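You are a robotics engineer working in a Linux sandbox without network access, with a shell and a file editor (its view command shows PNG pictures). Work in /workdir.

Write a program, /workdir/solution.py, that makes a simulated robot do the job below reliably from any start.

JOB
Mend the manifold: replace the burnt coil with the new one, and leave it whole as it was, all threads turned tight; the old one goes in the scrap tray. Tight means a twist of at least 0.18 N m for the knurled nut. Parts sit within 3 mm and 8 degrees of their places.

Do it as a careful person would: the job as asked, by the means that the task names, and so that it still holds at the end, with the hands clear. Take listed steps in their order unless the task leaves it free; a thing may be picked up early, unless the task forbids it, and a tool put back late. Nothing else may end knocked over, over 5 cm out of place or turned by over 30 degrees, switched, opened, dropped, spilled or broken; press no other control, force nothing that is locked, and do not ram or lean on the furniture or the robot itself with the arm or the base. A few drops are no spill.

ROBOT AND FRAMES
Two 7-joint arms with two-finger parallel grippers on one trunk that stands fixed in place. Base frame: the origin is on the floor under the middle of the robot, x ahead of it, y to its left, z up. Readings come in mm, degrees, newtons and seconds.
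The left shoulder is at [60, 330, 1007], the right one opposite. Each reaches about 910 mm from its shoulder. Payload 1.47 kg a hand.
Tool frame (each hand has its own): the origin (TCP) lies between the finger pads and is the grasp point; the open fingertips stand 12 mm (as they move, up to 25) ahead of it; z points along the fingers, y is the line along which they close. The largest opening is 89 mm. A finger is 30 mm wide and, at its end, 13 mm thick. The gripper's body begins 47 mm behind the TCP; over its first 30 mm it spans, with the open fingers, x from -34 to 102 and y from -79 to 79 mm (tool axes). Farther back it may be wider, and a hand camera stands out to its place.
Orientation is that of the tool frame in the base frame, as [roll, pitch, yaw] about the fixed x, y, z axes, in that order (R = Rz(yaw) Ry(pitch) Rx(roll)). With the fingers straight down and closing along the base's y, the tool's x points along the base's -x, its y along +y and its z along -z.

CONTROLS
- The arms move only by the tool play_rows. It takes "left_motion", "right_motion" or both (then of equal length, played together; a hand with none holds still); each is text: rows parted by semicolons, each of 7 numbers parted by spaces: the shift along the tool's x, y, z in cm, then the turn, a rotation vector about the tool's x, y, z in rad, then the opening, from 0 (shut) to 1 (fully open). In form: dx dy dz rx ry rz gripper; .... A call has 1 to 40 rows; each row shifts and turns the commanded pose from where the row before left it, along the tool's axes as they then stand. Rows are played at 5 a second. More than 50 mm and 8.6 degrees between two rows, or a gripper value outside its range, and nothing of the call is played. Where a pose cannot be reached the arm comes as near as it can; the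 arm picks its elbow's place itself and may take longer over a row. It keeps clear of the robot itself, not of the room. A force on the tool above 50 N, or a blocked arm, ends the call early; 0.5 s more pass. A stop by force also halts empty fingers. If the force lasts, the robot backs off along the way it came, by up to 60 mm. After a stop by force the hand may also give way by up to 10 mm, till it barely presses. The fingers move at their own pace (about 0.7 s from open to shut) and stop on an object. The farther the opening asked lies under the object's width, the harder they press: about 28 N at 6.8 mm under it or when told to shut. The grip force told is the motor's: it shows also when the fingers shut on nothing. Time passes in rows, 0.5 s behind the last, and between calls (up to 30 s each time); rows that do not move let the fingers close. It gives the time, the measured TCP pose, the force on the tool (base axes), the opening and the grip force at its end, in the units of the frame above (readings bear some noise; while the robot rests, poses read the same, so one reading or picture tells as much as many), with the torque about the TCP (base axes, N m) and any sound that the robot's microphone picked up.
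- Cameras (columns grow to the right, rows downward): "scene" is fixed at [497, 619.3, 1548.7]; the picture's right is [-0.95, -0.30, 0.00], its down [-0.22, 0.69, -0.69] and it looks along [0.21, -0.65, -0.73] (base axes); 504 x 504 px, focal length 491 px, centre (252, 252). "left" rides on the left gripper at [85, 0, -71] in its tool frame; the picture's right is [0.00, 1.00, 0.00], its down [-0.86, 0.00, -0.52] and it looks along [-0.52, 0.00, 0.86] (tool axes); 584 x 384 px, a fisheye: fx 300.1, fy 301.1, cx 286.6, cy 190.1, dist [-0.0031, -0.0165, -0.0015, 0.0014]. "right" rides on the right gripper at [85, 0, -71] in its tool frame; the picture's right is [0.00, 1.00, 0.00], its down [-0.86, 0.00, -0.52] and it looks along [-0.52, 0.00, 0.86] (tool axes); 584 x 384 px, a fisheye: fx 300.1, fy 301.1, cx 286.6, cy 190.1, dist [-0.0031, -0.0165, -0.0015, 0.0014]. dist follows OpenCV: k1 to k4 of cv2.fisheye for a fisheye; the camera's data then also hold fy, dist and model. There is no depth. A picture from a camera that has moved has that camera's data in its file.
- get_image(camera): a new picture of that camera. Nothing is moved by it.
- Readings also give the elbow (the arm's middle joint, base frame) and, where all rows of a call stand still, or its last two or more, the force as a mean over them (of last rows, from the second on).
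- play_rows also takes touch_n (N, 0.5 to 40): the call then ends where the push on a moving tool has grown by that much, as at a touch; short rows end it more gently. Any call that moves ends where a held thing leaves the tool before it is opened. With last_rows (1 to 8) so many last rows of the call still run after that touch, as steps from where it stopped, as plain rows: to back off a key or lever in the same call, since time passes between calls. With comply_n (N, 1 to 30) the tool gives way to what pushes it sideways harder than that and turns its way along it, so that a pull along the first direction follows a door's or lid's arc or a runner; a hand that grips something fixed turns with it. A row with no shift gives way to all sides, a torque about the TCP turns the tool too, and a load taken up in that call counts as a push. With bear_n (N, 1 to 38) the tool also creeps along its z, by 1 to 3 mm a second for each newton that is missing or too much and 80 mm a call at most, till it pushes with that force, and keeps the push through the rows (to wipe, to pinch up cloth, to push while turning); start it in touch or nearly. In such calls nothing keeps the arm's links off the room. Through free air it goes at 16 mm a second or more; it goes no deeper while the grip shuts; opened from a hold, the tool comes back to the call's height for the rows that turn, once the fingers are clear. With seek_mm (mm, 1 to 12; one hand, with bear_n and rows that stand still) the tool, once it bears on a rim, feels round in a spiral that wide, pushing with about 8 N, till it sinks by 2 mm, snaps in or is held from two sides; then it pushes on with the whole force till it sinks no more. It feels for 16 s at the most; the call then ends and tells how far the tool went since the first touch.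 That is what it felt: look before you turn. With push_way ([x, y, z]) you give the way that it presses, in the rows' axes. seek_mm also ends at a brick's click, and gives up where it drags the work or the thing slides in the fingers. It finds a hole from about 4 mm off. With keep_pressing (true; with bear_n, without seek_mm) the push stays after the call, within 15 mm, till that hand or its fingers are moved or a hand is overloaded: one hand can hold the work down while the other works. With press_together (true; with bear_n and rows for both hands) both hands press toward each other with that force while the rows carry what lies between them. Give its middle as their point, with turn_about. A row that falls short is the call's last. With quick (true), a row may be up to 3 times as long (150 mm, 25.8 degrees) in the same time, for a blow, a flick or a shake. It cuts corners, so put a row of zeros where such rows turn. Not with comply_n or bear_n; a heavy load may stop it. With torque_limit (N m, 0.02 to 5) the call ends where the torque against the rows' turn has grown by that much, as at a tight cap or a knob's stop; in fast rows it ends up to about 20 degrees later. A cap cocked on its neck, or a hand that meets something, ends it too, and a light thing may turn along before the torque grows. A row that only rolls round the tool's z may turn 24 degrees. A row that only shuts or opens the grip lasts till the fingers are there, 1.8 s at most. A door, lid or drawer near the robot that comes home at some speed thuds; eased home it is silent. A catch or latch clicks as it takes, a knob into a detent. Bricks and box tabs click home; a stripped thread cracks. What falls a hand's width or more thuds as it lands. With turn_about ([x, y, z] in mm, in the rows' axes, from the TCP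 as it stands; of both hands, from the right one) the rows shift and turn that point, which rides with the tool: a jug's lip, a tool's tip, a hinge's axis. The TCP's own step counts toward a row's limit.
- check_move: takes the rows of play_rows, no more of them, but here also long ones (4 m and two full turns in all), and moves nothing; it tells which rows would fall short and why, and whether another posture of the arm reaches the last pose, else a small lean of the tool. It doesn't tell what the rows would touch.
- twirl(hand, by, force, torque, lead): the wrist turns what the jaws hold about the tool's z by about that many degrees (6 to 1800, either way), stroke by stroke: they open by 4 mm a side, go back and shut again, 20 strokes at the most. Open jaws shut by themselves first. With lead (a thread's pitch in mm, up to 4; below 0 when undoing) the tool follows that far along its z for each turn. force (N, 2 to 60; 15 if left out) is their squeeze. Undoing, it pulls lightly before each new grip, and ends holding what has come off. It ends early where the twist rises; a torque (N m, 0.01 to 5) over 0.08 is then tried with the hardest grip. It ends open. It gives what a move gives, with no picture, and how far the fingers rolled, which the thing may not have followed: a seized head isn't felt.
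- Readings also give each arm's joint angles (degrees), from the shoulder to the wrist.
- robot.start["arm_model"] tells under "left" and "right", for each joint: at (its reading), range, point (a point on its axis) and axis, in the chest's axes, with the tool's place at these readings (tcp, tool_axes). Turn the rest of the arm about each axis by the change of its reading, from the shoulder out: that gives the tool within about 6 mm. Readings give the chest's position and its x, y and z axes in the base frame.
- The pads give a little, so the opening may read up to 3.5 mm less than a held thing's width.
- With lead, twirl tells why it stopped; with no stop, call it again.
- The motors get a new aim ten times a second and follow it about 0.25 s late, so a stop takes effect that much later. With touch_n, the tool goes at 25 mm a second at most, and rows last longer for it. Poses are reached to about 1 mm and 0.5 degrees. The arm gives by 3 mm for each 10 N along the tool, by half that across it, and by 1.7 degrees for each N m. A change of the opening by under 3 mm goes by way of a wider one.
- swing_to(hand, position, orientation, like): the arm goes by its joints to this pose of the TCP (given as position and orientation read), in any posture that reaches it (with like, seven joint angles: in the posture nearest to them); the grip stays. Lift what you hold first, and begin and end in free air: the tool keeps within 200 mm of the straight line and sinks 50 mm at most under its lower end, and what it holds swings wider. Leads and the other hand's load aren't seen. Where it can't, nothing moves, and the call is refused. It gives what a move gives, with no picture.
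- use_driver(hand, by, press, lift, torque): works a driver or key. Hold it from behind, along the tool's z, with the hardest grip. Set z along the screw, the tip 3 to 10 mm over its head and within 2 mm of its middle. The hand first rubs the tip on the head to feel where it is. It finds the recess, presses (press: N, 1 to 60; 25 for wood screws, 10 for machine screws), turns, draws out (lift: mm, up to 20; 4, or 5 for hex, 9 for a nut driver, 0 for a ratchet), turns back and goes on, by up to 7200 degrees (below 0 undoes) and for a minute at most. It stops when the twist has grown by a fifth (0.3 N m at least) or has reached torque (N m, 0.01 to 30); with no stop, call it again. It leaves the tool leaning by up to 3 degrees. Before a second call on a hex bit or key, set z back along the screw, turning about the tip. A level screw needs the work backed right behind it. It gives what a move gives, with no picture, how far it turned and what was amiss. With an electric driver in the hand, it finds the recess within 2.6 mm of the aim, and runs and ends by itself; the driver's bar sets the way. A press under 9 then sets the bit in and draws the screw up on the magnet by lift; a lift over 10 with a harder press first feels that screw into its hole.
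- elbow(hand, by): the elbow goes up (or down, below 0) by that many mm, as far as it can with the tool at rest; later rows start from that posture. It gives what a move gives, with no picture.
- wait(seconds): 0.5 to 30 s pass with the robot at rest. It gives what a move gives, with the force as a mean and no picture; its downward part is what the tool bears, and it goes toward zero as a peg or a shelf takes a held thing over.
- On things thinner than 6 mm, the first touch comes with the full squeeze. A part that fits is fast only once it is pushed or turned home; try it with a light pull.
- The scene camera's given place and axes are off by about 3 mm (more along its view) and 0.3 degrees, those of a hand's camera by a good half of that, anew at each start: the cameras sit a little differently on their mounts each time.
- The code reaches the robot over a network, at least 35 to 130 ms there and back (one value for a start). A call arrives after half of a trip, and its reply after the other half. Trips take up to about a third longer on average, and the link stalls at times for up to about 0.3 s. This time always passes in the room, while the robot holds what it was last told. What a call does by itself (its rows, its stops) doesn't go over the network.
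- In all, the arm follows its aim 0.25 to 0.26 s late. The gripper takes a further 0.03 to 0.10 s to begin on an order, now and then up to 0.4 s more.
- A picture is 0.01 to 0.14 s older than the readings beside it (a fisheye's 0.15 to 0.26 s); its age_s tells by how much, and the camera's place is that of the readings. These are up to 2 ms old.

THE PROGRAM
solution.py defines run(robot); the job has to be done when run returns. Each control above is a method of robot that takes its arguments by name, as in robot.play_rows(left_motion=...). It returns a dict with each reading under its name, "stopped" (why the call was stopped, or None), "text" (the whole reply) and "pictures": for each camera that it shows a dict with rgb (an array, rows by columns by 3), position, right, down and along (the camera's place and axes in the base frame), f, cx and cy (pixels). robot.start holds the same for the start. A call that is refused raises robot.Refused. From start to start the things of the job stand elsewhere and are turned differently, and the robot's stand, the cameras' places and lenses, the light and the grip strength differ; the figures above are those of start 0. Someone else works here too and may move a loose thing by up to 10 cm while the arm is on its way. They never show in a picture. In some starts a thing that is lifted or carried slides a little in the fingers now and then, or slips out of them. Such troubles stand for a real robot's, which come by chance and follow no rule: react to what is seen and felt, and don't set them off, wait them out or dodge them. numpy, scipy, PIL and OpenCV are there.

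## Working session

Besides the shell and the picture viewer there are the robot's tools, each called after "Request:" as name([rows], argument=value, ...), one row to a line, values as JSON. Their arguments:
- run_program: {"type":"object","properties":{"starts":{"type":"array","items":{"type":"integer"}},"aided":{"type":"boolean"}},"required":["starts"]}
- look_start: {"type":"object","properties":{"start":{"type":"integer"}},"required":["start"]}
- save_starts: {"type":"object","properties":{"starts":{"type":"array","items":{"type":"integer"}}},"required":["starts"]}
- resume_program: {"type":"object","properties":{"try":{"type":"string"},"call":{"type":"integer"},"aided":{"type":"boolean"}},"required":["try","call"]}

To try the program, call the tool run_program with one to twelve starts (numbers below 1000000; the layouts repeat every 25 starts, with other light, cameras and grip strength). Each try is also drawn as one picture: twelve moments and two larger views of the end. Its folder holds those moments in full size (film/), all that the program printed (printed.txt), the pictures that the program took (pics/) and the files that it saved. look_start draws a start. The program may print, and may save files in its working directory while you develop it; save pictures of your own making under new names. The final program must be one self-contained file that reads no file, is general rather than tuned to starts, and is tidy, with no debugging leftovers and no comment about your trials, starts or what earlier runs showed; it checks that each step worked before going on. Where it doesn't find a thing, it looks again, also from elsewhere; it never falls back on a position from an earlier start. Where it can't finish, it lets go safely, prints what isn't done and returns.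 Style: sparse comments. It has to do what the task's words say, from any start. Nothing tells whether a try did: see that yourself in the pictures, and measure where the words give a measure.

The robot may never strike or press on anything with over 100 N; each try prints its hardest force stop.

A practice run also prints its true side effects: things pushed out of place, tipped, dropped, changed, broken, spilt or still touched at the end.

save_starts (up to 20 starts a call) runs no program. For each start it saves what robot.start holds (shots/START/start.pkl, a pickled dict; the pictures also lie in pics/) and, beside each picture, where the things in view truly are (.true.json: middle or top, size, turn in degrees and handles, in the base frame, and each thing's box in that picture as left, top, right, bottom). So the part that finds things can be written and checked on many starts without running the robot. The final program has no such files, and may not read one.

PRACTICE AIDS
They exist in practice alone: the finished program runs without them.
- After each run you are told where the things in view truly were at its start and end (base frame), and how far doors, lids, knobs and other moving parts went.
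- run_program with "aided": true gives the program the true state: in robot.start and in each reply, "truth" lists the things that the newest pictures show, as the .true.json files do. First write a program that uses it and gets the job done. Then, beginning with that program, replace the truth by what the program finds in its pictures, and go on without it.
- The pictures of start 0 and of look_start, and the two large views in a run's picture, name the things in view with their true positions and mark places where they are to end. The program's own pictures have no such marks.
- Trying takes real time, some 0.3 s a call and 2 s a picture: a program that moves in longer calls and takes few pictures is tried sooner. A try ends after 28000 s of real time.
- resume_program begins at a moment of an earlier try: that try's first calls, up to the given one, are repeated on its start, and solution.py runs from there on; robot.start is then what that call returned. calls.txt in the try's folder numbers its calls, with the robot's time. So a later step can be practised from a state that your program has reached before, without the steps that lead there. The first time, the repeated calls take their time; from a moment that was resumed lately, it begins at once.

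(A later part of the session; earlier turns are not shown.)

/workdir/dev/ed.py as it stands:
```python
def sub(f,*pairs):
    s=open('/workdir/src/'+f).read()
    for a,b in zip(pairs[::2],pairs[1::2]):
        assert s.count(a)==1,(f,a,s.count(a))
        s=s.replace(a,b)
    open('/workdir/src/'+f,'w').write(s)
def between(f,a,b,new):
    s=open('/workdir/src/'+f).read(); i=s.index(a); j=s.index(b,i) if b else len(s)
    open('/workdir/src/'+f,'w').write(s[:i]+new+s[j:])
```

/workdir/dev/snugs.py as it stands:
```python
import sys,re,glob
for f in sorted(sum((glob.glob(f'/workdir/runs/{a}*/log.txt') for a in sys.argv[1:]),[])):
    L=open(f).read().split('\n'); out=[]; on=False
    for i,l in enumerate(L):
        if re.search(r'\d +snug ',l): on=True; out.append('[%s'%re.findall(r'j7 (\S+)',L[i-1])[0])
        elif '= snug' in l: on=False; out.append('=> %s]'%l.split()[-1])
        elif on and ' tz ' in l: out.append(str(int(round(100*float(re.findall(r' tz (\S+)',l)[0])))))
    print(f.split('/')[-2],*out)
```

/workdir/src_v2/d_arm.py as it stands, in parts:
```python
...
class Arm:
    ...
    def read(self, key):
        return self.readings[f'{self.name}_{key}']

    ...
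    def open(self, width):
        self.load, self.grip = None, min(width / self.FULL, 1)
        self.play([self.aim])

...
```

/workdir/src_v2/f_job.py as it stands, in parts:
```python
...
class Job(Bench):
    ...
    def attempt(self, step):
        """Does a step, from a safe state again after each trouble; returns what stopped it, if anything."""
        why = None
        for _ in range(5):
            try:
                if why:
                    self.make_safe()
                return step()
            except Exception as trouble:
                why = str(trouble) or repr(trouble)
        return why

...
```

```bash
cd /workdir; W=170 dev/lg 038_start113 251 258 all | grep -vE "IMG|fit |STATE" | cut -c1-170; echo; W=170 dev/lg 038_start115 246 250 all | grep -vE "IMG|fit |STATE" | cut -c1-170
```

```text
 251 357.7 = check_hold 1.75 nut held (-0.6 0.0 -25.6 y-100.0 t1.5) ERR [-0.21 0.8 0.73] yaw 0.0 tilt 1.5/180
 252 358.9 > l 1 [676.1,150.3,879.1] j7 138.5 F [0.4,-1.0,-0.5] tz 0.02 w 25.1 28.2 
 253 360.7 > l 7 {touch_n: 3.0} [676.2,149.8,865.7] j7 138.3 F [-0.9,0.1,-0.1] tz -0.02 w 25.1 28.0 @6 TOUCH 
 254 361.5 > l 1 [676.2,149.8,865.7] j7 138.3 F [-0.35,-0.07,0.34] tz -0.03 w 25.1 27.6 
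 255 361.5 = check_hold 0.14 nut held (-0.7 0.1 -25.5 y-100.0 t1.8) ERR [-0.75 0.92 0.95] yaw 0.0 tilt 0.6/179
 256 366.7 > l 2 {bear_n: 6,seek_mm: 4} [674.6,151.3,854.4] j7 138.0 F [-0.56,-0.27,4.15] tz -0.02 w 25.1 27.5 @2 it sank and bears again,or is held from two sides [the l
 257 368.6 > l 3 [674.1,151.0,879.4] j7 138.5 F [0.0,0.4,0.7] tz -0.03 w 25.1 27.6 
 257 368.6 TROUBLE the nut slides over the thread: it is the wrong way up
 257 368.6 make_safe
 257 368.6 park left
 257 368.6 set_down left (683.8 348.0 765.3 y116.0 t178.2) 739.73
 258 372.2 > l 12 [683.8,348.9,797.7] j7 103.1 F [-0.2,0.6,-0.5] tz -0.02 w 0.0 20.0 @12 the held thing left the tool [heard: thud]
 258 372.2 TROUBLE the nut slipped out of the fingers

 246 368.7 > l 1 [722.6,201.6,865.1] j7 142.7 F [0.25,-0.34,-0.07] tz 0.01 w 25.5 28.3 
 247 368.7 = check_hold 0.23 nut held (1.4 -0.4 -27.3 y180.0 t1.9) ERR [ 0.41 -1.09 -0.35] yaw 0.0 tilt 0.4/177
 248 377.8 > l 2 {bear_n: 6,seek_mm: 4} [724.7,201.0,854.0] j7 142.2 F [0.93,-0.34,4.71] tz 0.01 w 25.5 28.0 @2 it sank and bears again,or is held from two sides [the lef
 249 379.1 > l 3 [724.9,200.9,879.0] j7 142.8 F [0.3,-0.8,-1.0] tz 0.01 w 25.5 27.9 
 249 379.1 TROUBLE the nut slides over the thread: it is the wrong way up
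 249 379.1 make_safe
 249 379.1 park left
 249 379.1 set_down left (693.7 401.7 766.4 y53.2 t178.1) 739.72
 250 382.6 > l 14 [694.9,401.3,799.9] j7 39.0 F [-0.1,0.2,0.3] tz 0.03 w 0.1 22.9 
 250 382.6 TROUBLE the nut slipped out of the fingers
```

```bash
cd /workdir; cat > dev/tmp2.py <<'EOF'
exec(open('/workdir/dev/ed.py').read())
sub('f_job.py', '''        why = None
        for _ in range(5):
''', '''        why = None
        for _ in range(8):
''')
EOF
python3 dev/tmp2.py; dev/build; python3 dev/snugs.py 038 | awk '{print $1, $NF}' | tr '\n' ' '
```

```text
1747 solution.py
038_start106 0.29] 038_start110 0.30] 038_start111 0.30] 038_start112 0.28] 038_start113 0.34] 038_start114 0.33] 038_start115 0.30] 038_start116 0.30] 038_start117 0.30] 038_start118 0.33] 038_start119 0.28] 038_start120 0.29] 
```

Request:
run_program(starts=[221,222,223,224,225,226,227,228,229,230,231,232], aided=true)

```text
start 221: the program ran to its end; ended at 404 s after 249 calls; force stops 0; side effects: none; picture: runs/039_start221/film.png
truly, at the start (base frame, mm): coil middle [675.0, 208.0, 812.0], turned -90.0 degrees; new coil middle [715.0, 340.0, 756.0], turned -80.0 degrees; coil middle [675.0, 92.0, 812.0], turned -90.0 degrees; clear hood middle [675.0, 150.0, 819.0], turned -90.0 degrees; knurled nut middle [675.0, 208.0, 834.0], turned -90.0 degrees; knurled nut middle [675.0, 150.0, 834.0], turned -90.0 degrees; knurled nut middle [675.0, 92.0, 834.0], turned -90.0 degrees; burnt coil middle [675.0, 150.0, 812.0], turned -90.0 degrees; scrap tray top [599.0, -58.0, 744.0], turned -128.0 degrees; scrap tray middle [599.0, -58.0, 757.0], turned -128.0 degrees
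truly, at the end (base frame, mm): coil middle [675.0, 208.0, 812.0], turned -90.0 degrees; new coil middle [675.0, 150.0, 812.0], turned -91.0 degrees; coil middle [675.0, 92.0, 812.0], turned -90.0 degrees; clear hood middle [676.0, 149.0, 819.0], turned -90.0 degrees; knurled nut middle [675.0, 208.0, 834.0], turned -90.0 degrees; knurled nut middle [675.0, 150.0, 834.0], turned 40.0 degrees; knurled nut middle [675.0, 92.0, 834.0], turned -90.0 degrees; burnt coil middle [600.0, -53.0, 760.0], turned -45.0 degrees; scrap tray top [599.0, -58.0, 744.0], turned -128.0 degrees
The manifold is mended.
calls 249 time 404 cpu 15

start 222: the program ran to its end; ended at 391 s after 253 calls; force stops 0; side effects: none; picture: runs/039_start222/film.png
truly, at the start (base frame, mm): coil middle [725.0, 258.0, 812.0], turned -90.0 degrees; new coil middle [574.0, 475.0, 756.0], turned -161.0 degrees; coil middle [725.0, 142.0, 812.0], turned -90.0 degrees; clear hood middle [725.0, 200.0, 819.0], turned -90.0 degrees; knurled nut middle [725.0, 258.0, 834.0], turned -90.0 degrees; knurled nut middle [725.0, 200.0, 834.0], turned -90.0 degrees; knurled nut middle [725.0, 142.0, 834.0], turned -90.0 degrees; burnt coil middle [725.0, 200.0, 812.0], turned -90.0 degrees; scrap tray top [637.0, -69.0, 744.0], turned -102.0 degrees; scrap tray middle [637.0, -69.0, 757.0], turned -102.0 degrees
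truly, at the end (base frame, mm): coil middle [725.0, 258.0, 812.0], turned -90.0 degrees; new coil middle [725.0, 200.0, 812.0], turned 87.0 degrees; coil middle [725.0, 142.0, 812.0], turned -90.0 degrees; clear hood middle [725.0, 199.0, 819.0], turned -90.0 degrees; knurled nut middle [725.0, 258.0, 834.0], turned -90.0 degrees; knurled nut middle [725.0, 200.0, 834.0], turned -129.0 degrees; knurled nut middle [725.0, 142.0, 834.0], turned -90.0 degrees; burnt coil middle [639.0, -72.0, 760.0], turned 165.0 degrees; scrap tray top [637.0, -69.0, 744.0], turned -102.0 degrees
The manifold is mended.
calls 253 time 391 cpu 15

start 223: the program ran to its end; ended at 485 s after 310 calls; force stops 0; side effects: none; picture: runs/039_start223/film.png
truly, at the start (base frame, mm): coil middle [675.0, 158.0, 812.0], turned -90.0 degrees; new coil middle [722.0, 354.0, 756.0], turned 54.0 degrees; coil middle [675.0, 42.0, 812.0], turned -90.0 degrees; clear hood middle [675.0, 100.0, 819.0], turned -90.0 degrees; knurled nut middle [675.0, 158.0, 834.0], turned -90.0 degrees; knurled nut middle [675.0, 100.0, 834.0], turned -90.0 degrees; knurled nut middle [675.0, 42.0, 834.0], turned -90.0 degrees; burnt coil middle [675.0, 100.0, 812.0], turned -90.0 degrees; scrap tray top [749.0, -187.0, 744.0], turned -54.0 degrees; scrap tray middle [749.0, -187.0, 757.0], turned -54.0 degrees
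truly, at the end (base frame, mm): coil middle [675.0, 158.0, 812.0], turned -90.0 degrees; new coil middle [675.0, 100.0, 812.0], turned 87.0 degrees; coil middle [675.0, 42.0, 812.0], turned -90.0 degrees; clear hood middle [675.0, 99.0, 819.0], turned -90.0 degrees; knurled nut middle [675.0, 158.0, 834.0], turned -90.0 degrees; knurled nut middle [675.0, 100.0, 834.0], turned -146.0 degrees; knurled nut middle [675.0, 42.0, 834.0], turned -90.0 degrees; burnt coil middle [748.0, -185.0, 760.0], turned -60.0 degrees; scrap tray top [749.0, -187.0, 744.0], turned -54.0 degrees
  found nut (632.0 301.1 739.5 y31.3 t0.0) ERR [-0.03  0.14  0.34] yaw 0.0 tilt 0.0/0
The manifold is mended.
calls 310 time 485 cpu 21

start 224: the program ran to its end; ended at 422 s after 275 calls; force stops 0; side effects: none; picture: runs/039_start224/film.png
truly, at the start (base frame, mm): coil middle [675.0, 108.0, 812.0], turned -90.0 degrees; new coil middle [547.0, -4.0, 756.0], turned -78.0 degrees; coil middle [675.0, -8.0, 812.0], turned -90.0 degrees; clear hood middle [675.0, 50.0, 819.0], turned -90.0 degrees; knurled nut middle [675.0, 108.0, 834.0], turned -90.0 degrees; knurled nut middle [675.0, 50.0, 834.0], turned -90.0 degrees; knurled nut middle [675.0, -8.0, 834.0], turned -90.0 degrees; burnt coil middle [675.0, 50.0, 812.0], turned -90.0 degrees; scrap tray top [664.0, -166.0, 744.0], turned -89.0 degrees
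truly, at the end (base frame, mm): coil middle [675.0, 108.0, 812.0], turned -90.0 degrees; new coil middle [676.0, 50.0, 812.0], turned -93.0 degrees; coil middle [675.0, -8.0, 812.0], turned -90.0 degrees; clear hood middle [676.0, 51.0, 819.0], turned -90.0 degrees; knurled nut middle [675.0, 108.0, 834.0], turned -90.0 degrees; knurled nut middle [675.0, 50.0, 834.0], turned -101.0 degrees; knurled nut middle [675.0, -8.0, 834.0], turned -90.0 degrees; burnt coil middle [665.0, -163.0, 760.0], turned 150.0 degrees; scrap tray top [664.0, -166.0, 744.0], turned -89.0 degrees
  found burnt coil (664.9 -163.3 778.5 y149.8 t176.7) ERR [ 0.39 -1.11  2.49] yaw -0.2 tilt 176.7/0
The manifold is mended.
calls 275 time 422 cpu 19

start 225: the program ran to its end; ended at 431 s after 281 calls; force stops 0; side effects: none; picture: runs/039_start225/film.png
truly, at the start (base frame, mm): coil middle [725.0, 208.0, 812.0], turned -90.0 degrees; new coil middle [578.0, 136.0, 756.0], turned -35.0 degrees; coil middle [725.0, 92.0, 812.0], turned -90.0 degrees; clear hood middle [725.0, 150.0, 819.0], turned -90.0 degrees; knurled nut middle [725.0, 208.0, 834.0], turned -90.0 degrees; knurled nut middle [725.0, 150.0, 834.0], turned -90.0 degrees; knurled nut middle [725.0, 92.0, 834.0], turned -90.0 degrees; burnt coil middle [725.0, 150.0, 812.0], turned -90.0 degrees; scrap tray top [603.0, -95.0, 744.0], turned -91.0 degrees; scrap tray middle [603.0, -95.0, 757.0], turned -91.0 degrees
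truly, at the end (base frame, mm): coil middle [725.0, 208.0, 812.0], turned -90.0 degrees; new coil middle [725.0, 150.0, 812.0], turned -88.0 degrees; coil middle [725.0, 92.0, 812.0], turned -90.0 degrees; clear hood middle [725.0, 149.0, 819.0], turned -90.0 degrees; knurled nut middle [725.0, 208.0, 834.0], turned -90.0 degrees; knurled nut middle [725.0, 150.0, 834.0], turned 44.0 degrees; knurled nut middle [725.0, 92.0, 834.0], turned -90.0 degrees; burnt coil middle [606.0, -96.0, 760.0], turned 0.0 degrees; scrap tray top [603.0, -95.0, 744.0], turned -91.0 degrees
139 213s TROUBLE the new coil slipped out of the fingers
  found new coil (575.2 131.6 739.6 y146.2 t0.0) ERR [ 0.21 -0.38 -0.36] yaw 0.2 tilt 0.0/0
The manifold is mended.
calls 281 time 431 cpu 18

start 226: the program ran to its end; ended at 492 s after 320 calls; force stops 0; side effects: none; picture: runs/039_start226/film.png
truly, at the start (base frame, mm): coil middle [675.0, 208.0, 812.0], turned -90.0 degrees; new coil middle [724.0, 350.0, 756.0], turned 73.0 degrees; coil middle [675.0, 92.0, 812.0], turned -90.0 degrees; clear hood middle [675.0, 150.0, 819.0], turned -90.0 degrees; knurled nut middle [675.0, 208.0, 834.0], turned -90.0 degrees; knurled nut middle [675.0, 150.0, 834.0], turned -90.0 degrees; knurled nut middle [675.0, 92.0, 834.0], turned -90.0 degrees; burnt coil middle [675.0, 150.0, 812.0], turned -90.0 degrees; scrap tray top [638.0, -126.0, 744.0], turned -60.0 degrees; scrap tray middle [638.0, -126.0, 757.0], turned -60.0 degrees
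truly, at the end (base frame, mm): coil middle [675.0, 208.0, 812.0], turned -90.0 degrees; new coil middle [675.0, 150.0, 812.0], turned 92.0 degrees; coil middle [675.0, 92.0, 812.0], turned -90.0 degrees; clear hood middle [676.0, 149.0, 819.0], turned -90.0 degrees; knurled nut middle [675.0, 208.0, 834.0], turned -90.0 degrees; knurled nut middle [675.0, 150.0, 834.0], turned -66.0 degrees; knurled nut middle [675.0, 92.0, 834.0], turned -90.0 degrees; burnt coil middle [643.0, -125.0, 760.0], turned 15.0 degrees; scrap tray top [638.0, -126.0, 744.0], turned -60.0 degrees
165 258s TROUBLE the nut slipped out of the fingers
  found nut (636.7 315.5 753.0 y-171.2 t89.8) ERR [ 0.7   0.24 -0.03] yaw 0.0 tilt 89.8/90
  found nut (672.4 346.9 739.6 y102.7 t0.0) ERR [0.35 0.87 0.37] yaw 0.0 tilt 0.0/0
The manifold is mended.
calls 320 time 492 cpu 20

start 227: the program ran to its end; ended at 456 s after 276 calls; force stops 0; side effects: none; picture: runs/039_start227/film.png
truly, at the start (base frame, mm): coil middle [725.0, 208.0, 812.0], turned -90.0 degrees; new coil middle [733.0, 338.0, 756.0], turned 124.0 degrees; coil middle [725.0, 92.0, 812.0], turned -90.0 degrees; clear hood middle [725.0, 150.0, 819.0], turned -90.0 degrees; knurled nut middle [725.0, 208.0, 834.0], turned -90.0 degrees; knurled nut middle [725.0, 150.0, 834.0], turned -90.0 degrees; knurled nut middle [725.0, 92.0, 834.0], turned -90.0 degrees; burnt coil middle [725.0, 150.0, 812.0], turned -90.0 degrees; scrap tray top [719.0, -103.0, 744.0], turned -66.0 degrees; scrap tray middle [719.0, -103.0, 757.0], turned -66.0 degrees
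truly, at the end (base frame, mm): coil middle [725.0, 208.0, 812.0], turned -90.0 degrees; new coil middle [725.0, 150.0, 812.0], turned 89.0 degrees; coil middle [725.0, 92.0, 812.0], turned -90.0 degrees; clear hood middle [725.0, 151.0, 819.0], turned -90.0 degrees; knurled nut middle [725.0, 208.0, 834.0], turned -90.0 degrees; knurled nut middle [725.0, 150.0, 834.0], turned 65.0 degrees; knurled nut middle [725.0, 92.0, 834.0], turned -90.0 degrees; burnt coil middle [724.0, -107.0, 760.0], turned -15.0 degrees; scrap tray top [719.0, -103.0, 744.0], turned -66.0 degrees
  found burnt coil (723.5 -106.3 777.2 y-20.1 t179.6) ERR [-0.44  0.63  1.15] yaw -5.1 tilt 179.6/0
The manifold is mended.
calls 276 time 456 cpu 18

start 228: the program ran to its end; ended at 432 s after 293 calls; force stops 0; side effects: none; picture: runs/039_start228/film.png
truly, at the start (base frame, mm): coil middle [675.0, 308.0, 812.0], turned -90.0 degrees; new coil middle [748.0, 466.0, 756.0], turned 102.0 degrees; coil middle [675.0, 192.0, 812.0], turned -90.0 degrees; clear hood middle [675.0, 250.0, 819.0], turned -90.0 degrees; knurled nut middle [675.0, 308.0, 834.0], turned -90.0 degrees; knurled nut middle [675.0, 250.0, 834.0], turned -90.0 degrees; knurled nut middle [675.0, 192.0, 834.0], turned -90.0 degrees; burnt coil middle [675.0, 250.0, 812.0], turned -90.0 degrees; scrap tray top [711.0, 17.0, 744.0], turned -60.0 degrees; scrap tray middle [711.0, 17.0, 757.0], turned -60.0 degrees
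truly, at the end (base frame, mm): coil middle [675.0, 308.0, 812.0], turned -90.0 degrees; new coil middle [676.0, 250.0, 812.0], turned 87.0 degrees; coil middle [675.0, 192.0, 812.0], turned -90.0 degrees; clear hood middle [674.0, 249.0, 819.0], turned -90.0 degrees; knurled nut middle [675.0, 308.0, 834.0], turned -90.0 degrees; knurled nut middle [675.0, 250.0, 834.0], turned 115.0 degrees; knurled nut middle [675.0, 192.0, 834.0], turned -90.0 degrees; burnt coil middle [712.0, 16.0, 760.0], turned 31.0 degrees; scrap tray top [711.0, 17.0, 744.0], turned -60.0 degrees
165 247s TROUBLE the nut slipped out of the fingers
  found nut (658.5 410.5 739.6 y-73.2 t0.0) ERR [0.48 0.52 0.36] yaw 0.0 tilt 0.0/0
The manifold is mended.
calls 293 time 432 cpu 18

start 229: the program ran to its end; ended at 438 s after 270 calls; force stops 0; side effects: none; picture: runs/039_start229/film.png
truly, at the start (base frame, mm): coil middle [675.0, 108.0, 812.0], turned -90.0 degrees; new coil middle [577.0, -2.0, 756.0], turned 166.0 degrees; coil middle [675.0, -8.0, 812.0], turned -90.0 degrees; clear hood middle [675.0, 50.0, 819.0], turned -90.0 degrees; knurled nut middle [675.0, 108.0, 834.0], turned -90.0 degrees; knurled nut middle [675.0, 50.0, 834.0], turned -90.0 degrees; knurled nut middle [675.0, -8.0, 834.0], turned -90.0 degrees; burnt coil middle [675.0, 50.0, 812.0], turned -90.0 degrees; scrap tray top [721.0, -255.0, 744.0], turned -73.0 degrees
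truly, at the end (base frame, mm): coil middle [675.0, 108.0, 812.0], turned -90.0 degrees; new coil middle [675.0, 50.0, 812.0], turned 90.0 degrees; coil middle [675.0, -8.0, 812.0], turned -90.0 degrees; clear hood middle [676.0, 50.0, 819.0], turned -90.0 degrees; knurled nut middle [675.0, 108.0, 834.0], turned -90.0 degrees; knurled nut middle [675.0, 50.0, 834.0], turned -95.0 degrees; knurled nut middle [675.0, -8.0, 834.0], turned -90.0 degrees; burnt coil middle [724.0, -258.0, 760.0], turned -75.0 degrees; scrap tray top [721.0, -255.0, 744.0], turned -73.0 degrees
The manifold is mended.
calls 270 time 438 cpu 17

start 230: the program ran to its end; ended at 572 s after 372 calls; force stops 0; side effects: none; picture: runs/039_start230/film.png
truly, at the start (base frame, mm): coil middle [675.0, 108.0, 812.0], turned -90.0 degrees; new coil middle [542.0, 93.0, 756.0], turned 98.0 degrees; coil middle [675.0, -8.0, 812.0], turned -90.0 degrees; clear hood middle [675.0, 50.0, 819.0], turned -90.0 degrees; knurled nut middle [675.0, 108.0, 834.0], turned -90.0 degrees; knurled nut middle [675.0, 50.0, 834.0], turned -90.0 degrees; knurled nut middle [675.0, -8.0, 834.0], turned -90.0 degrees; burnt coil middle [675.0, 50.0, 812.0], turned -90.0 degrees; scrap tray top [685.0, -224.0, 744.0], turned -120.0 degrees; scrap tray middle [685.0, -224.0, 757.0], turned -120.0 degrees
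truly, at the end (base frame, mm): coil middle [675.0, 108.0, 812.0], turned -90.0 degrees; new coil middle [675.0, 50.0, 812.0], turned 87.0 degrees; coil middle [675.0, -8.0, 812.0], turned -90.0 degrees; clear hood middle [676.0, 50.0, 819.0], turned -90.0 degrees; knurled nut middle [675.0, 108.0, 834.0], turned -90.0 degrees; knurled nut middle [675.0, 50.0, 834.0], turned -151.0 degrees; knurled nut middle [675.0, -8.0, 834.0], turned -90.0 degrees; burnt coil middle [688.0, -222.0, 757.0], turned -152.0 degrees; scrap tray top [685.0, -224.0, 744.0], turned -120.0 degrees
117 187s TROUBLE the burnt coil slipped out of the fingers
  found burnt coil (517.3 -28.1 753.1 y-90.6 t91.9) ERR [-0.34  0.49 -0.39] yaw 42.4 tilt 91.9/90
152 240s TROUBLE the burnt coil slipped out of the fingers
  found burnt coil (547.6 -96.7 753.1 y-132.4 t91.5) ERR [-0.01  0.91 -0.26] yaw 81.6 tilt 91.5/90
  found burnt coil (703.7 -226.6 757.1 y71.1 t90.0) ERR [0.42 0.16 0.07] yaw 43.1 tilt 90.0/90
232 365s TROUBLE the new coil slipped out of the fingers
  found new coil (539.2 93.9 739.6 y100.6 t0.0) ERR [ 0.19  0.88 -0.37] yaw -0.4 tilt 0.0/0
The manifold is mended.
calls 372 time 572 cpu 30

start 231: the program ran to its end; ended at 461 s after 307 calls; force stops 0; side effects: none; picture: runs/039_start231/film.png
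truly, at the start (base frame, mm): coil middle [675.0, 108.0, 812.0], turned -90.0 degrees; new coil middle [643.0, 332.0, 756.0], turned -46.0 degrees; coil middle [675.0, -8.0, 812.0], turned -90.0 degrees; clear hood middle [675.0, 50.0, 819.0], turned -90.0 degrees; knurled nut middle [675.0, 108.0, 834.0], turned -90.0 degrees; knurled nut middle [675.0, 50.0, 834.0], turned -90.0 degrees; knurled nut middle [675.0, -8.0, 834.0], turned -90.0 degrees; burnt coil middle [675.0, 50.0, 812.0], turned -90.0 degrees; scrap tray top [736.0, -207.0, 744.0], turned -80.0 degrees; scrap tray middle [736.0, -207.0, 757.0], turned -80.0 degrees
truly, at the end (base frame, mm): coil middle [675.0, 108.0, 812.0], turned -90.0 degrees; new coil middle [675.0, 50.0, 812.0], turned -93.0 degrees; coil middle [675.0, -8.0, 812.0], turned -90.0 degrees; clear hood middle [675.0, 51.0, 819.0], turned -90.0 degrees; knurled nut middle [675.0, 108.0, 834.0], turned -90.0 degrees; knurled nut middle [675.0, 50.0, 834.0], turned -163.0 degrees; knurled nut middle [675.0, -8.0, 834.0], turned -90.0 degrees; burnt coil middle [736.0, -211.0, 760.0], turned -90.0 degrees; scrap tray top [736.0, -207.0, 744.0], turned -80.0 degrees
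101 168s TROUBLE the nut slipped out of the fingers
  found nut (652.3 218.6 739.6 y43.9 t0.0) ERR [0.32 0.6  0.43] yaw 0.0 tilt 0.0/0
The manifold is mended.
calls 307 time 461 cpu 17

start 232: the program ran to its end; ended at 436 s after 279 calls; force stops 0; side effects: none; picture: runs/039_start232/film.png
truly, at the start (base frame, mm): coil middle [675.0, 158.0, 812.0], turned -90.0 degrees; new coil middle [699.0, 398.0, 756.0], turned -61.0 degrees; coil middle [675.0, 42.0, 812.0], turned -90.0 degrees; clear hood middle [675.0, 100.0, 819.0], turned -90.0 degrees; knurled nut middle [675.0, 158.0, 834.0], turned -90.0 degrees; knurled nut middle [675.0, 100.0, 834.0], turned -90.0 degrees; knurled nut middle [675.0, 42.0, 834.0], turned -90.0 degrees; burnt coil middle [675.0, 100.0, 812.0], turned -90.0 degrees; scrap tray top [692.0, -147.0, 744.0], turned -109.0 degrees; scrap tray middle [692.0, -147.0, 757.0], turned -109.0 degrees
truly, at the end (base frame, mm): coil middle [675.0, 158.0, 812.0], turned -90.0 degrees; new coil middle [675.0, 100.0, 812.0], turned -93.0 degrees; coil middle [675.0, 42.0, 812.0], turned -90.0 degrees; clear hood middle [675.0, 100.0, 819.0], turned -90.0 degrees; knurled nut middle [675.0, 158.0, 834.0], turned -90.0 degrees; knurled nut middle [675.0, 100.0, 834.0], turned -161.0 degrees; knurled nut middle [675.0, 42.0, 834.0], turned -90.0 degrees; burnt coil middle [698.0, -147.0, 760.0], turned 165.0 degrees; scrap tray top [692.0, -147.0, 744.0], turned -109.0 degrees
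  found burnt coil (698.1 -147.2 774.5 y166.3 t179.3) ERR [ 0.01 -0.33 -1.55] yaw 1.3 tilt 179.3/0
The manifold is mended.
calls 279 time 436 cpu 21
```

```bash
cd /workdir; dev/build final; python3 - <<'EOF'
import ast,re,collections
src=open('/workdir/solution.py').read(); t=ast.parse(src)
used=collections.Counter(); defined=collections.defaultdict(list)
for n in ast.walk(t):
    if isinstance(n,ast.Name):
        (used.update([n.id]) if isinstance(n.ctx,ast.Load) else defined[n.id].append(n.lineno))
    elif isinstance(n,ast.Attribute):
        (used.update([n.attr]) if isinstance(n.ctx,ast.Load) else defined[n.attr].append(n.lineno))
    elif isinstance(n,(ast.FunctionDef,ast.ClassDef)): defined[n.name].append(n.lineno)
    elif isinstance(n,(ast.Import,ast.ImportFrom)):
        for a in n.names: defined[a.asname or a.name].append(n.lineno)
print('unused:',{k:v for k,v in defined.items() if not used[k] and k not in('_','__init__')})
for f in ast.walk(t):
    if isinstance(f,ast.FunctionDef):
        loads={n.id for n in ast.walk(f) if isinstance(n,ast.Name) and isinstance(n.ctx,ast.Load)}
        st={n.id for n in ast.walk(f) if isinstance(n,ast.Name) and isinstance(n.ctx,ast.Store)}|{a.arg for a in f.args.args}
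        u=st-loads-{'_','self','cls'}
        if u: print(f.name,u)
print(max(map(len,src.split('\n'))))
EOF
grep -nE "open\(|print\(|truth|pickle|json|import " solution.py | grep -v "arm.open\|hand.open\|def open"; grep -nE "#" solution.py | cut -c1-130
```

```text
1601 solution.py
unused: {}
109
6:import contextlib
7:import functools
8:import itertools
10:import cv2
11:import numpy as np
12:from numpy.linalg import inv, norm
13:from scipy.optimize import least_squares
14:from scipy.spatial import ConvexHull
15:from scipy.spatial.transform import Rotation
835:    def footprint(self, half_length, half_width):
842:        known = (Ground.blur(seen.astype(np.float32), 4) > 0.5) | self.footprint(130, 75)
925:        score *= (Ground.distance(self.surface) < 10) & ~self.footprint(100, 45)
1229:        thing, busy = arm.load, self.footprint(125, 70)
1597:        print('Not done: ' + '; '.join(undone) + '.' if undone else 'The manifold is mended.')
20:# Geometry
117:# Pictures
173:        # Polished brass glares white.
414:# The things of the job and the hand
417:SEAT = 56           # a coil's underside above the table
428:GRASP_ROOM = 22     # by which the fingers open wider than a thing
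528:    grips = []                  # tool yaw against the thing, width between the pads, cost
529:    length = None               # between its ends, if it can be gripped by them
530:    grip_offset = 0, 0          # of the pads from the core's middle: toward the camera, upward
531:    deepest = -np.inf           # height in the thing that the fingertips have to stay over
532:    leans = [0]                 # of the tool against the thing, with which it can be fitted
533:    play = 12                   # by which it may slide across the fingers
534:    twins = [np.eye(4)]         # turns that leave the core's outline nearly as it is
536:    sided = True                # it matters which end is up
545:        self.held = None            # its pose in the tool frame
546:        self.bias = np.eye(4)       # from its fitted pose in the fingers to the true one
584:    play = 0                    # so small a thing's distance from the camera shows poorly
616:# Arms
793:# The bench: where things are, and how to get at them
833:    # Free space
851:        # The instruction card leans back, which leaves a little room at need.
903:    # Finding things
950:        spread[2] = 0 if arm is self.arm else 2     # the other hand's camera is not calibrated
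1050:    # Picking up and putting down
1107:        # The pads square the thing and draw it to their middle.
1257:# The job
1261:PULL = 10           # lift by which a thread that holds is sure to be felt
```

Request:
run_program(starts=[333,334,335,336,337,338,339,340,341,342,343,344])

```text
start 333: the program ran to its end; ended at 420 s after 274 calls; force stops 0; side effects: none; picture: runs/040_start333/film.png
truly, at the start (base frame, mm): coil middle [675.0, 208.0, 812.0], turned -90.0 degrees; new coil middle [537.0, 152.0, 756.0], turned 39.0 degrees; coil middle [675.0, 92.0, 812.0], turned -90.0 degrees; clear hood middle [675.0, 150.0, 819.0], turned -90.0 degrees; knurled nut middle [675.0, 208.0, 834.0], turned -90.0 degrees; knurled nut middle [675.0, 150.0, 834.0], turned -90.0 degrees; knurled nut middle [675.0, 92.0, 834.0], turned -90.0 degrees; burnt coil middle [675.0, 150.0, 812.0], turned -90.0 degrees; scrap tray top [692.0, -151.0, 744.0], turned -53.0 degrees; scrap tray middle [692.0, -151.0, 757.0], turned -53.0 degrees
truly, at the end (base frame, mm): coil middle [675.0, 208.0, 812.0], turned -90.0 degrees; new coil middle [675.0, 150.0, 812.0], turned 88.0 degrees; coil middle [675.0, 92.0, 812.0], turned -90.0 degrees; clear hood middle [675.0, 151.0, 819.0], turned -90.0 degrees; knurled nut middle [675.0, 208.0, 834.0], turned -90.0 degrees; knurled nut middle [675.0, 150.0, 834.0], turned -90.0 degrees; knurled nut middle [675.0, 92.0, 834.0], turned -90.0 degrees; burnt coil middle [683.0, -139.0, 760.0], turned 121.0 degrees; scrap tray top [692.0, -151.0, 744.0], turned -53.0 degrees
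The manifold is mended.

start 334: the program ran to its end; ended at 379 s after 251 calls; force stops 0; side effects: none; picture: runs/040_start334/film.png
truly, at the start (base frame, mm): coil middle [675.0, 158.0, 812.0], turned -90.0 degrees; new coil middle [537.0, 117.0, 756.0], turned -23.0 degrees; coil middle [675.0, 42.0, 812.0], turned -90.0 degrees; clear hood middle [675.0, 100.0, 819.0], turned -90.0 degrees; knurled nut middle [675.0, 158.0, 834.0], turned -90.0 degrees; knurled nut middle [675.0, 100.0, 834.0], turned -90.0 degrees; knurled nut middle [675.0, 42.0, 834.0], turned -90.0 degrees; burnt coil middle [675.0, 100.0, 812.0], turned -90.0 degrees; scrap tray top [585.0, -195.0, 744.0], turned -67.0 degrees; scrap tray middle [585.0, -195.0, 757.0], turned -67.0 degrees
truly, at the end (base frame, mm): coil middle [675.0, 158.0, 812.0], turned -90.0 degrees; new coil middle [675.0, 100.0, 812.0], turned -88.0 degrees; coil middle [675.0, 42.0, 812.0], turned -90.0 degrees; clear hood middle [675.0, 99.0, 819.0], turned -90.0 degrees; knurled nut middle [675.0, 158.0, 834.0], turned -90.0 degrees; knurled nut middle [675.0, 100.0, 834.0], turned -161.0 degrees; knurled nut middle [675.0, 42.0, 834.0], turned -90.0 degrees; burnt coil middle [586.0, -196.0, 760.0], turned -180.0 degrees; scrap tray top [585.0, -195.0, 744.0], turned -67.0 degrees
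The manifold is mended.

start 335: the program ran to its end; ended at 472 s after 283 calls; force stops 0; side effects: none; picture: runs/040_start335/film.png
truly, at the start (base frame, mm): coil middle [675.0, 158.0, 812.0], turned -90.0 degrees; new coil middle [627.0, 296.0, 756.0], turned -108.0 degrees; coil middle [675.0, 42.0, 812.0], turned -90.0 degrees; clear hood middle [675.0, 100.0, 819.0], turned -90.0 degrees; knurled nut middle [675.0, 158.0, 834.0], turned -90.0 degrees; knurled nut middle [675.0, 100.0, 834.0], turned -90.0 degrees; knurled nut middle [675.0, 42.0, 834.0], turned -90.0 degrees; burnt coil middle [675.0, 100.0, 812.0], turned -90.0 degrees; scrap tray top [667.0, -191.0, 744.0], turned -72.0 degrees
truly, at the end (base frame, mm): coil middle [675.0, 158.0, 812.0], turned -90.0 degrees; new coil middle [675.0, 100.0, 812.0], turned -93.0 degrees; coil middle [675.0, 42.0, 812.0], turned -90.0 degrees; clear hood middle [674.0, 99.0, 819.0], turned -90.0 degrees; knurled nut middle [675.0, 158.0, 834.0], turned -90.0 degrees; knurled nut middle [675.0, 100.0, 834.0], turned -161.0 degrees; knurled nut middle [675.0, 42.0, 834.0], turned -90.0 degrees; burnt coil middle [676.0, -191.0, 760.0], turned 165.0 degrees; scrap tray top [667.0, -191.0, 744.0], turned -72.0 degrees
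The manifold is mended.

start 336: the program ran to its end; ended at 400 s after 265 calls; force stops 0; side effects: none; picture: runs/040_start336/film.png
truly, at the start (base frame, mm): coil middle [675.0, 108.0, 812.0], turned -90.0 degrees; new coil middle [568.0, 240.0, 756.0], turned 71.0 degrees; coil middle [675.0, -8.0, 812.0], turned -90.0 degrees; clear hood middle [675.0, 50.0, 819.0], turned -90.0 degrees; knurled nut middle [675.0, 108.0, 834.0], turned -90.0 degrees; knurled nut middle [675.0, 50.0, 834.0], turned -90.0 degrees; knurled nut middle [675.0, -8.0, 834.0], turned -90.0 degrees; burnt coil middle [675.0, 50.0, 812.0], turned -90.0 degrees; scrap tray top [593.0, -175.0, 744.0], turned -122.0 degrees; scrap tray middle [593.0, -175.0, 757.0], turned -122.0 degrees
truly, at the end (base frame, mm): coil middle [675.0, 108.0, 812.0], turned -90.0 degrees; new coil middle [675.0, 50.0, 812.0], turned 87.0 degrees; coil middle [675.0, -8.0, 812.0], turned -90.0 degrees; clear hood middle [675.0, 50.0, 819.0], turned -90.0 degrees; knurled nut middle [675.0, 108.0, 834.0], turned -90.0 degrees; knurled nut middle [675.0, 50.0, 834.0], turned -159.0 degrees; knurled nut middle [675.0, -8.0, 834.0], turned -90.0 degrees; burnt coil middle [594.0, -172.0, 760.0], turned 150.0 degrees; scrap tray top [593.0, -175.0, 744.0], turned -122.0 degrees
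The manifold is mended.

start 337: the program ran to its end; ended at 393 s after 268 calls; force stops 0; side effects: none; picture: runs/040_start337/film.png
truly, at the start (base frame, mm): coil middle [675.0, 308.0, 812.0], turned -90.0 degrees; new coil middle [571.0, 393.0, 756.0], turned -126.0 degrees; coil middle [675.0, 192.0, 812.0], turned -90.0 degrees; clear hood middle [675.0, 250.0, 819.0], turned -90.0 degrees; knurled nut middle [675.0, 308.0, 834.0], turned -90.0 degrees; knurled nut middle [675.0, 250.0, 834.0], turned -90.0 degrees; knurled nut middle [675.0, 192.0, 834.0], turned -90.0 degrees; burnt coil middle [675.0, 250.0, 812.0], turned -90.0 degrees; scrap tray top [699.0, 28.0, 744.0], turned -83.0 degrees
truly, at the end (base frame, mm): coil middle [675.0, 308.0, 812.0], turned -90.0 degrees; new coil middle [675.0, 250.0, 812.0], turned -90.0 degrees; coil middle [675.0, 192.0, 812.0], turned -90.0 degrees; clear hood middle [676.0, 250.0, 819.0], turned -90.0 degrees; knurled nut middle [675.0, 308.0, 834.0], turned -90.0 degrees; knurled nut middle [675.0, 250.0, 834.0], turned -147.0 degrees; knurled nut middle [675.0, 192.0, 834.0], turned -90.0 degrees; burnt coil middle [700.0, 28.0, 760.0], turned -165.0 degrees; scrap tray top [699.0, 28.0, 744.0], turned -83.0 degrees
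The manifold is mended.

start 338: the program ran to its end; ended at 441 s after 279 calls; force stops 0; side effects: none; picture: runs/040_start338/film.png
truly, at the start (base frame, mm): coil middle [675.0, 208.0, 812.0], turned -90.0 degrees; new coil middle [746.0, 341.0, 756.0], turned 162.0 degrees; coil middle [675.0, 92.0, 812.0], turned -90.0 degrees; clear hood middle [675.0, 150.0, 819.0], turned -90.0 degrees; knurled nut middle [675.0, 208.0, 834.0], turned -90.0 degrees; knurled nut middle [675.0, 150.0, 834.0], turned -90.0 degrees; knurled nut middle [675.0, 92.0, 834.0], turned -90.0 degrees; burnt coil middle [675.0, 150.0, 812.0], turned -90.0 degrees; scrap tray top [690.0, -92.0, 744.0], turned -67.0 degrees; scrap tray middle [690.0, -92.0, 757.0], turned -67.0 degrees
truly, at the end (base frame, mm): coil middle [675.0, 208.0, 812.0], turned -90.0 degrees; new coil middle [675.0, 150.0, 812.0], turned 87.0 degrees; coil middle [675.0, 92.0, 812.0], turned -90.0 degrees; clear hood middle [676.0, 151.0, 819.0], turned -90.0 degrees; knurled nut middle [675.0, 208.0, 834.0], turned -90.0 degrees; knurled nut middle [675.0, 150.0, 834.0], turned 175.0 degrees; knurled nut middle [675.0, 92.0, 834.0], turned -90.0 degrees; burnt coil middle [688.0, -95.0, 760.0], turned -165.0 degrees; scrap tray top [690.0, -92.0, 744.0], turned -67.0 degrees
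The manifold is mended.

start 339: the program ran to its end; ended at 2372 s after 1277 calls; force stops 0; side effects: none; picture: runs/040_start339/film.png
truly, at the start (base frame, mm): coil middle [675.0, 308.0, 812.0], turned -90.0 degrees; new coil middle [579.0, 341.0, 756.0], turned 17.0 degrees; coil middle [675.0, 192.0, 812.0], turned -90.0 degrees; clear hood middle [675.0, 250.0, 819.0], turned -90.0 degrees; knurled nut middle [675.0, 308.0, 834.0], turned -90.0 degrees; knurled nut middle [675.0, 250.0, 834.0], turned -90.0 degrees; knurled nut middle [675.0, 192.0, 834.0], turned -90.0 degrees; burnt coil middle [675.0, 250.0, 812.0], turned -90.0 degrees; scrap tray top [693.0, -29.0, 744.0], turned -130.0 degrees; scrap tray middle [693.0, -29.0, 757.0], turned -130.0 degrees
truly, at the end (base frame, mm): coil middle [675.0, 308.0, 812.0], turned -90.0 degrees; new coil middle [674.0, 250.0, 812.0], turned 87.0 degrees; coil middle [675.0, 192.0, 812.0], turned -90.0 degrees; clear hood middle [578.0, 496.0, 775.0], turned -89.0 degrees; knurled nut middle [675.0, 308.0, 834.0], turned -90.0 degrees; knurled nut middle [675.0, 250.0, 834.0], turned 78.0 degrees; knurled nut middle [675.0, 192.0, 834.0], turned -90.0 degrees; burnt coil middle [691.0, -30.0, 760.0], turned -45.0 degrees; scrap tray top [693.0, -29.0, 744.0], turned -130.0 degrees
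Not done: put the hood back (the hood is nowhere to be seen).

start 340: the program ran to its end; ended at 412 s after 277 calls; force stops 0; side effects: none; picture: runs/040_start340/film.png
truly, at the start (base frame, mm): coil middle [725.0, 258.0, 812.0], turned -90.0 degrees; new coil middle [622.0, 355.0, 756.0], turned -142.0 degrees; coil middle [725.0, 142.0, 812.0], turned -90.0 degrees; clear hood middle [725.0, 200.0, 819.0], turned -90.0 degrees; knurled nut middle [725.0, 258.0, 834.0], turned -90.0 degrees; knurled nut middle [725.0, 200.0, 834.0], turned -90.0 degrees; knurled nut middle [725.0, 142.0, 834.0], turned -90.0 degrees; burnt coil middle [725.0, 200.0, 812.0], turned -90.0 degrees; scrap tray top [631.0, -31.0, 744.0], turned -64.0 degrees; scrap tray middle [631.0, -31.0, 757.0], turned -64.0 degrees
truly, at the end (base frame, mm): coil middle [725.0, 258.0, 812.0], turned -90.0 degrees; new coil middle [725.0, 200.0, 812.0], turned -87.0 degrees; coil middle [725.0, 142.0, 812.0], turned -90.0 degrees; clear hood middle [725.0, 200.0, 819.0], turned -90.0 degrees; knurled nut middle [725.0, 258.0, 834.0], turned -90.0 degrees; knurled nut middle [725.0, 200.0, 834.0], turned -162.0 degrees; knurled nut middle [725.0, 142.0, 834.0], turned -90.0 degrees; burnt coil middle [630.0, -32.0, 760.0], turned -151.0 degrees; scrap tray top [631.0, -31.0, 744.0], turned -64.0 degrees
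The manifold is mended.

start 341: the program ran to its end; ended at 462 s after 295 calls; force stops 0; side effects: none; picture: runs/040_start341/film.png
truly, at the start (base frame, mm): coil middle [725.0, 308.0, 812.0], turned -90.0 degrees; new coil middle [835.0, 241.0, 756.0], turned -69.0 degrees; coil middle [725.0, 192.0, 812.0], turned -90.0 degrees; clear hood middle [725.0, 250.0, 819.0], turned -90.0 degrees; knurled nut middle [725.0, 308.0, 834.0], turned -90.0 degrees; knurled nut middle [725.0, 250.0, 834.0], turned -90.0 degrees; knurled nut middle [725.0, 192.0, 834.0], turned -90.0 degrees; burnt coil middle [725.0, 250.0, 812.0], turned -90.0 degrees; scrap tray top [604.0, 310.0, 744.0], turned -78.0 degrees; scrap tray middle [604.0, 310.0, 757.0], turned -78.0 degrees
truly, at the end (base frame, mm): coil middle [725.0, 308.0, 812.0], turned -90.0 degrees; new coil middle [725.0, 250.0, 812.0], turned -90.0 degrees; coil middle [725.0, 192.0, 812.0], turned -90.0 degrees; clear hood middle [725.0, 249.0, 819.0], turned -90.0 degrees; knurled nut middle [725.0, 308.0, 834.0], turned -90.0 degrees; knurled nut middle [725.0, 250.0, 834.0], turned 96.0 degrees; knurled nut middle [725.0, 192.0, 834.0], turned -90.0 degrees; burnt coil middle [603.0, 311.0, 760.0], turned 30.0 degrees; scrap tray top [604.0, 310.0, 744.0], turned -78.0 degrees; scrap tray middle [604.0, 310.0, 757.0], turned -78.0 degrees
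The manifold is mended.

start 342: the program ran to its end; ended at 460 s after 285 calls; force stops 0; side effects: none; picture: runs/040_start342/film.png
truly, at the start (base frame, mm): coil middle [675.0, 208.0, 812.0], turned -90.0 degrees; new coil middle [520.0, 314.0, 756.0], turned 3.0 degrees; coil middle [675.0, 92.0, 812.0], turned -90.0 degrees; clear hood middle [675.0, 150.0, 819.0], turned -90.0 degrees; knurled nut middle [675.0, 208.0, 834.0], turned -90.0 degrees; knurled nut middle [675.0, 150.0, 834.0], turned -90.0 degrees; knurled nut middle [675.0, 92.0, 834.0], turned -90.0 degrees; burnt coil middle [675.0, 150.0, 812.0], turned -90.0 degrees; scrap tray top [778.0, -130.0, 744.0], turned -85.0 degrees
truly, at the end (base frame, mm): coil middle [675.0, 208.0, 812.0], turned -90.0 degrees; new coil middle [675.0, 150.0, 812.0], turned -93.0 degrees; coil middle [675.0, 92.0, 812.0], turned -90.0 degrees; clear hood middle [676.0, 150.0, 819.0], turned -90.0 degrees; knurled nut middle [675.0, 208.0, 834.0], turned -90.0 degrees; knurled nut middle [675.0, 150.0, 834.0], turned 141.0 degrees; knurled nut middle [675.0, 92.0, 834.0], turned -90.0 degrees; burnt coil middle [776.0, -131.0, 760.0], turned -90.0 degrees; scrap tray top [778.0, -130.0, 744.0], turned -85.0 degrees
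The manifold is mended.

start 343: the program ran to its end; ended at 532 s after 321 calls; force stops 0; side effects: none; picture: runs/040_start343/film.png
truly, at the start (base frame, mm): coil middle [675.0, 208.0, 812.0], turned -90.0 degrees; new coil middle [545.0, 257.0, 756.0], turned 77.0 degrees; coil middle [675.0, 92.0, 812.0], turned -90.0 degrees; clear hood middle [675.0, 150.0, 819.0], turned -90.0 degrees; knurled nut middle [675.0, 208.0, 834.0], turned -90.0 degrees; knurled nut middle [675.0, 150.0, 834.0], turned -90.0 degrees; knurled nut middle [675.0, 92.0, 834.0], turned -90.0 degrees; burnt coil middle [675.0, 150.0, 812.0], turned -90.0 degrees; scrap tray top [646.0, -123.0, 744.0], turned -107.0 degrees
truly, at the end (base frame, mm): coil middle [675.0, 208.0, 812.0], turned -90.0 degrees; new coil middle [675.0, 150.0, 812.0], turned 88.0 degrees; coil middle [675.0, 92.0, 812.0], turned -90.0 degrees; clear hood middle [675.0, 149.0, 819.0], turned -90.0 degrees; knurled nut middle [675.0, 208.0, 834.0], turned -90.0 degrees; knurled nut middle [675.0, 150.0, 834.0], turned 129.0 degrees; knurled nut middle [675.0, 92.0, 834.0], turned -90.0 degrees; burnt coil middle [643.0, -124.0, 760.0], turned 165.0 degrees; scrap tray top [646.0, -123.0, 744.0], turned -107.0 degrees
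The manifold is mended.

start 344: the program ran to its end; ended at 456 s after 283 calls; force stops 0; side effects: none; picture: runs/040_start344/film.png
truly, at the start (base frame, mm): coil middle [675.0, 108.0, 812.0], turned -90.0 degrees; new coil middle [600.0, 348.0, 756.0], turned -128.0 degrees; coil middle [675.0, -8.0, 812.0], turned -90.0 degrees; clear hood middle [675.0, 50.0, 819.0], turned -90.0 degrees; knurled nut middle [675.0, 108.0, 834.0], turned -90.0 degrees; knurled nut middle [675.0, 50.0, 834.0], turned -90.0 degrees; knurled nut middle [675.0, -8.0, 834.0], turned -90.0 degrees; burnt coil middle [675.0, 50.0, 812.0], turned -90.0 degrees; scrap tray top [662.0, -195.0, 744.0], turned -84.0 degrees; scrap tray middle [662.0, -195.0, 757.0], turned -84.0 degrees
truly, at the end (base frame, mm): coil middle [675.0, 108.0, 812.0], turned -90.0 degrees; new coil middle [674.0, 50.0, 812.0], turned -93.0 degrees; coil middle [675.0, -8.0, 812.0], turned -90.0 degrees; clear hood middle [675.0, 50.0, 819.0], turned -90.0 degrees; knurled nut middle [675.0, 108.0, 834.0], turned -90.0 degrees; knurled nut middle [675.0, 50.0, 834.0], turned -164.0 degrees; knurled nut middle [675.0, -8.0, 834.0], turned -90.0 degrees; burnt coil middle [669.0, -196.0, 760.0], turned 150.0 degrees; scrap tray top [662.0, -195.0, 744.0], turned -84.0 degrees
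The manifold is mended.
```

View /workdir/runs/040_start339/film.png

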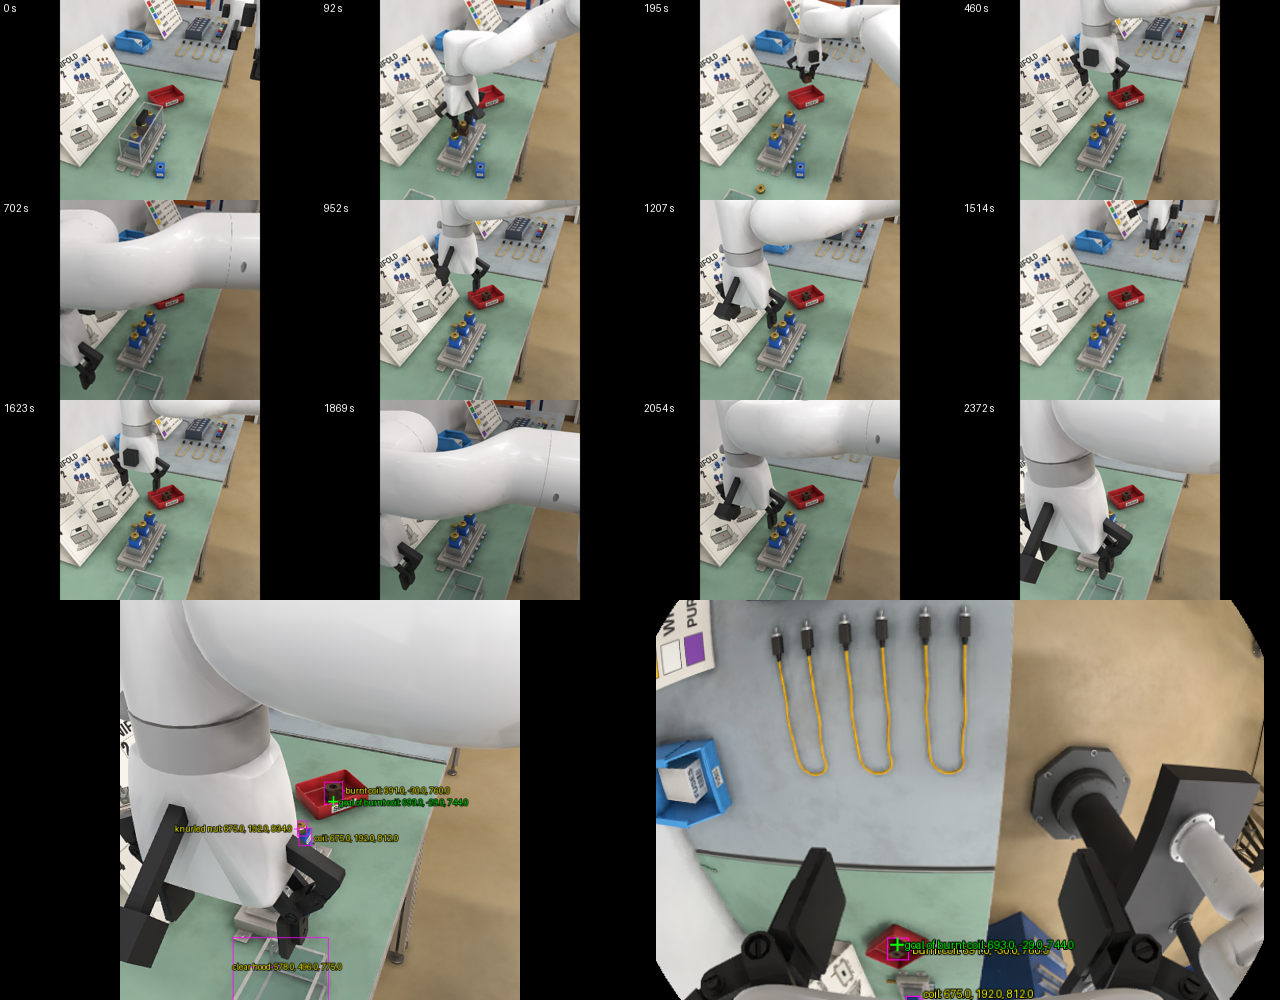

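```bash
cd /workdir; cp solution.py dev/final_040.py; ls runs/040_start339; ls runs/040_start339/pics | wc -l; ls runs/040_start339/pics | grep png | sed -n 50,85p | tr '\n' ' '; sed -n 228,262p runs/040_start339/calls.txt | tr '\n' ';'
```

```text
calls.txt
film
film.png
pics
printed.txt
solution.py
710
1105_left.png 1108_left.png 1112_left.png 1115_left.png 1118_left.png 1123_right.png 1126_right.png 1129_right.png 1130_scene.png 1135_left.png 1138_left.png 1141_left.png 1146_right.png 1149_right.png 1152_right.png 1157_left.png 1160_left.png 1163_left.png 1167_left.png 1171_left.png 1174_left.png 1175_scene.png 1180_right.png 1183_right.png 1186_right.png 1191_left.png 1194_left.png 1197_left.png 1201_left.png 1204_left.png 1207_left.png 1211_left.png 1214_left.png 1217_left.png 1218_scene.png 1222_left.png 228 371.8 s play_rows;229 374.2 s play_rows;230 375.0 s play_rows;231 375.1 s get_image;232 376.4 s play_rows;233 377.2 s play_rows;234 377.3 s get_image;235 380.6 s play_rows;236 382.0 s play_rows;237 383.0 s play_rows;238 383.8 s play_rows;239 383.9 s get_image;240 386.9 s play_rows;241 387.8 s play_rows;242 387.9 s get_image;243 391.2 s play_rows;244 392.0 s play_rows;245 392.1 s get_image;246 392.4 s get_image;247 394.9 s play_rows;248 397.3 s play_rows;249 398.1 s play_rows;250 398.2 s get_image;251 401.8 s play_rows;252 402.6 s play_rows;253 402.7 s get_image;254 406.4 s play_rows;255 407.2 s play_rows;256 407.3 s get_image;257 413.9 s play_rows;258 416.1 s play_rows;259 416.9 s play_rows;260 417.0 s get_image;261 420.2 s play_rows;262 421.0 s play_rows;
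```

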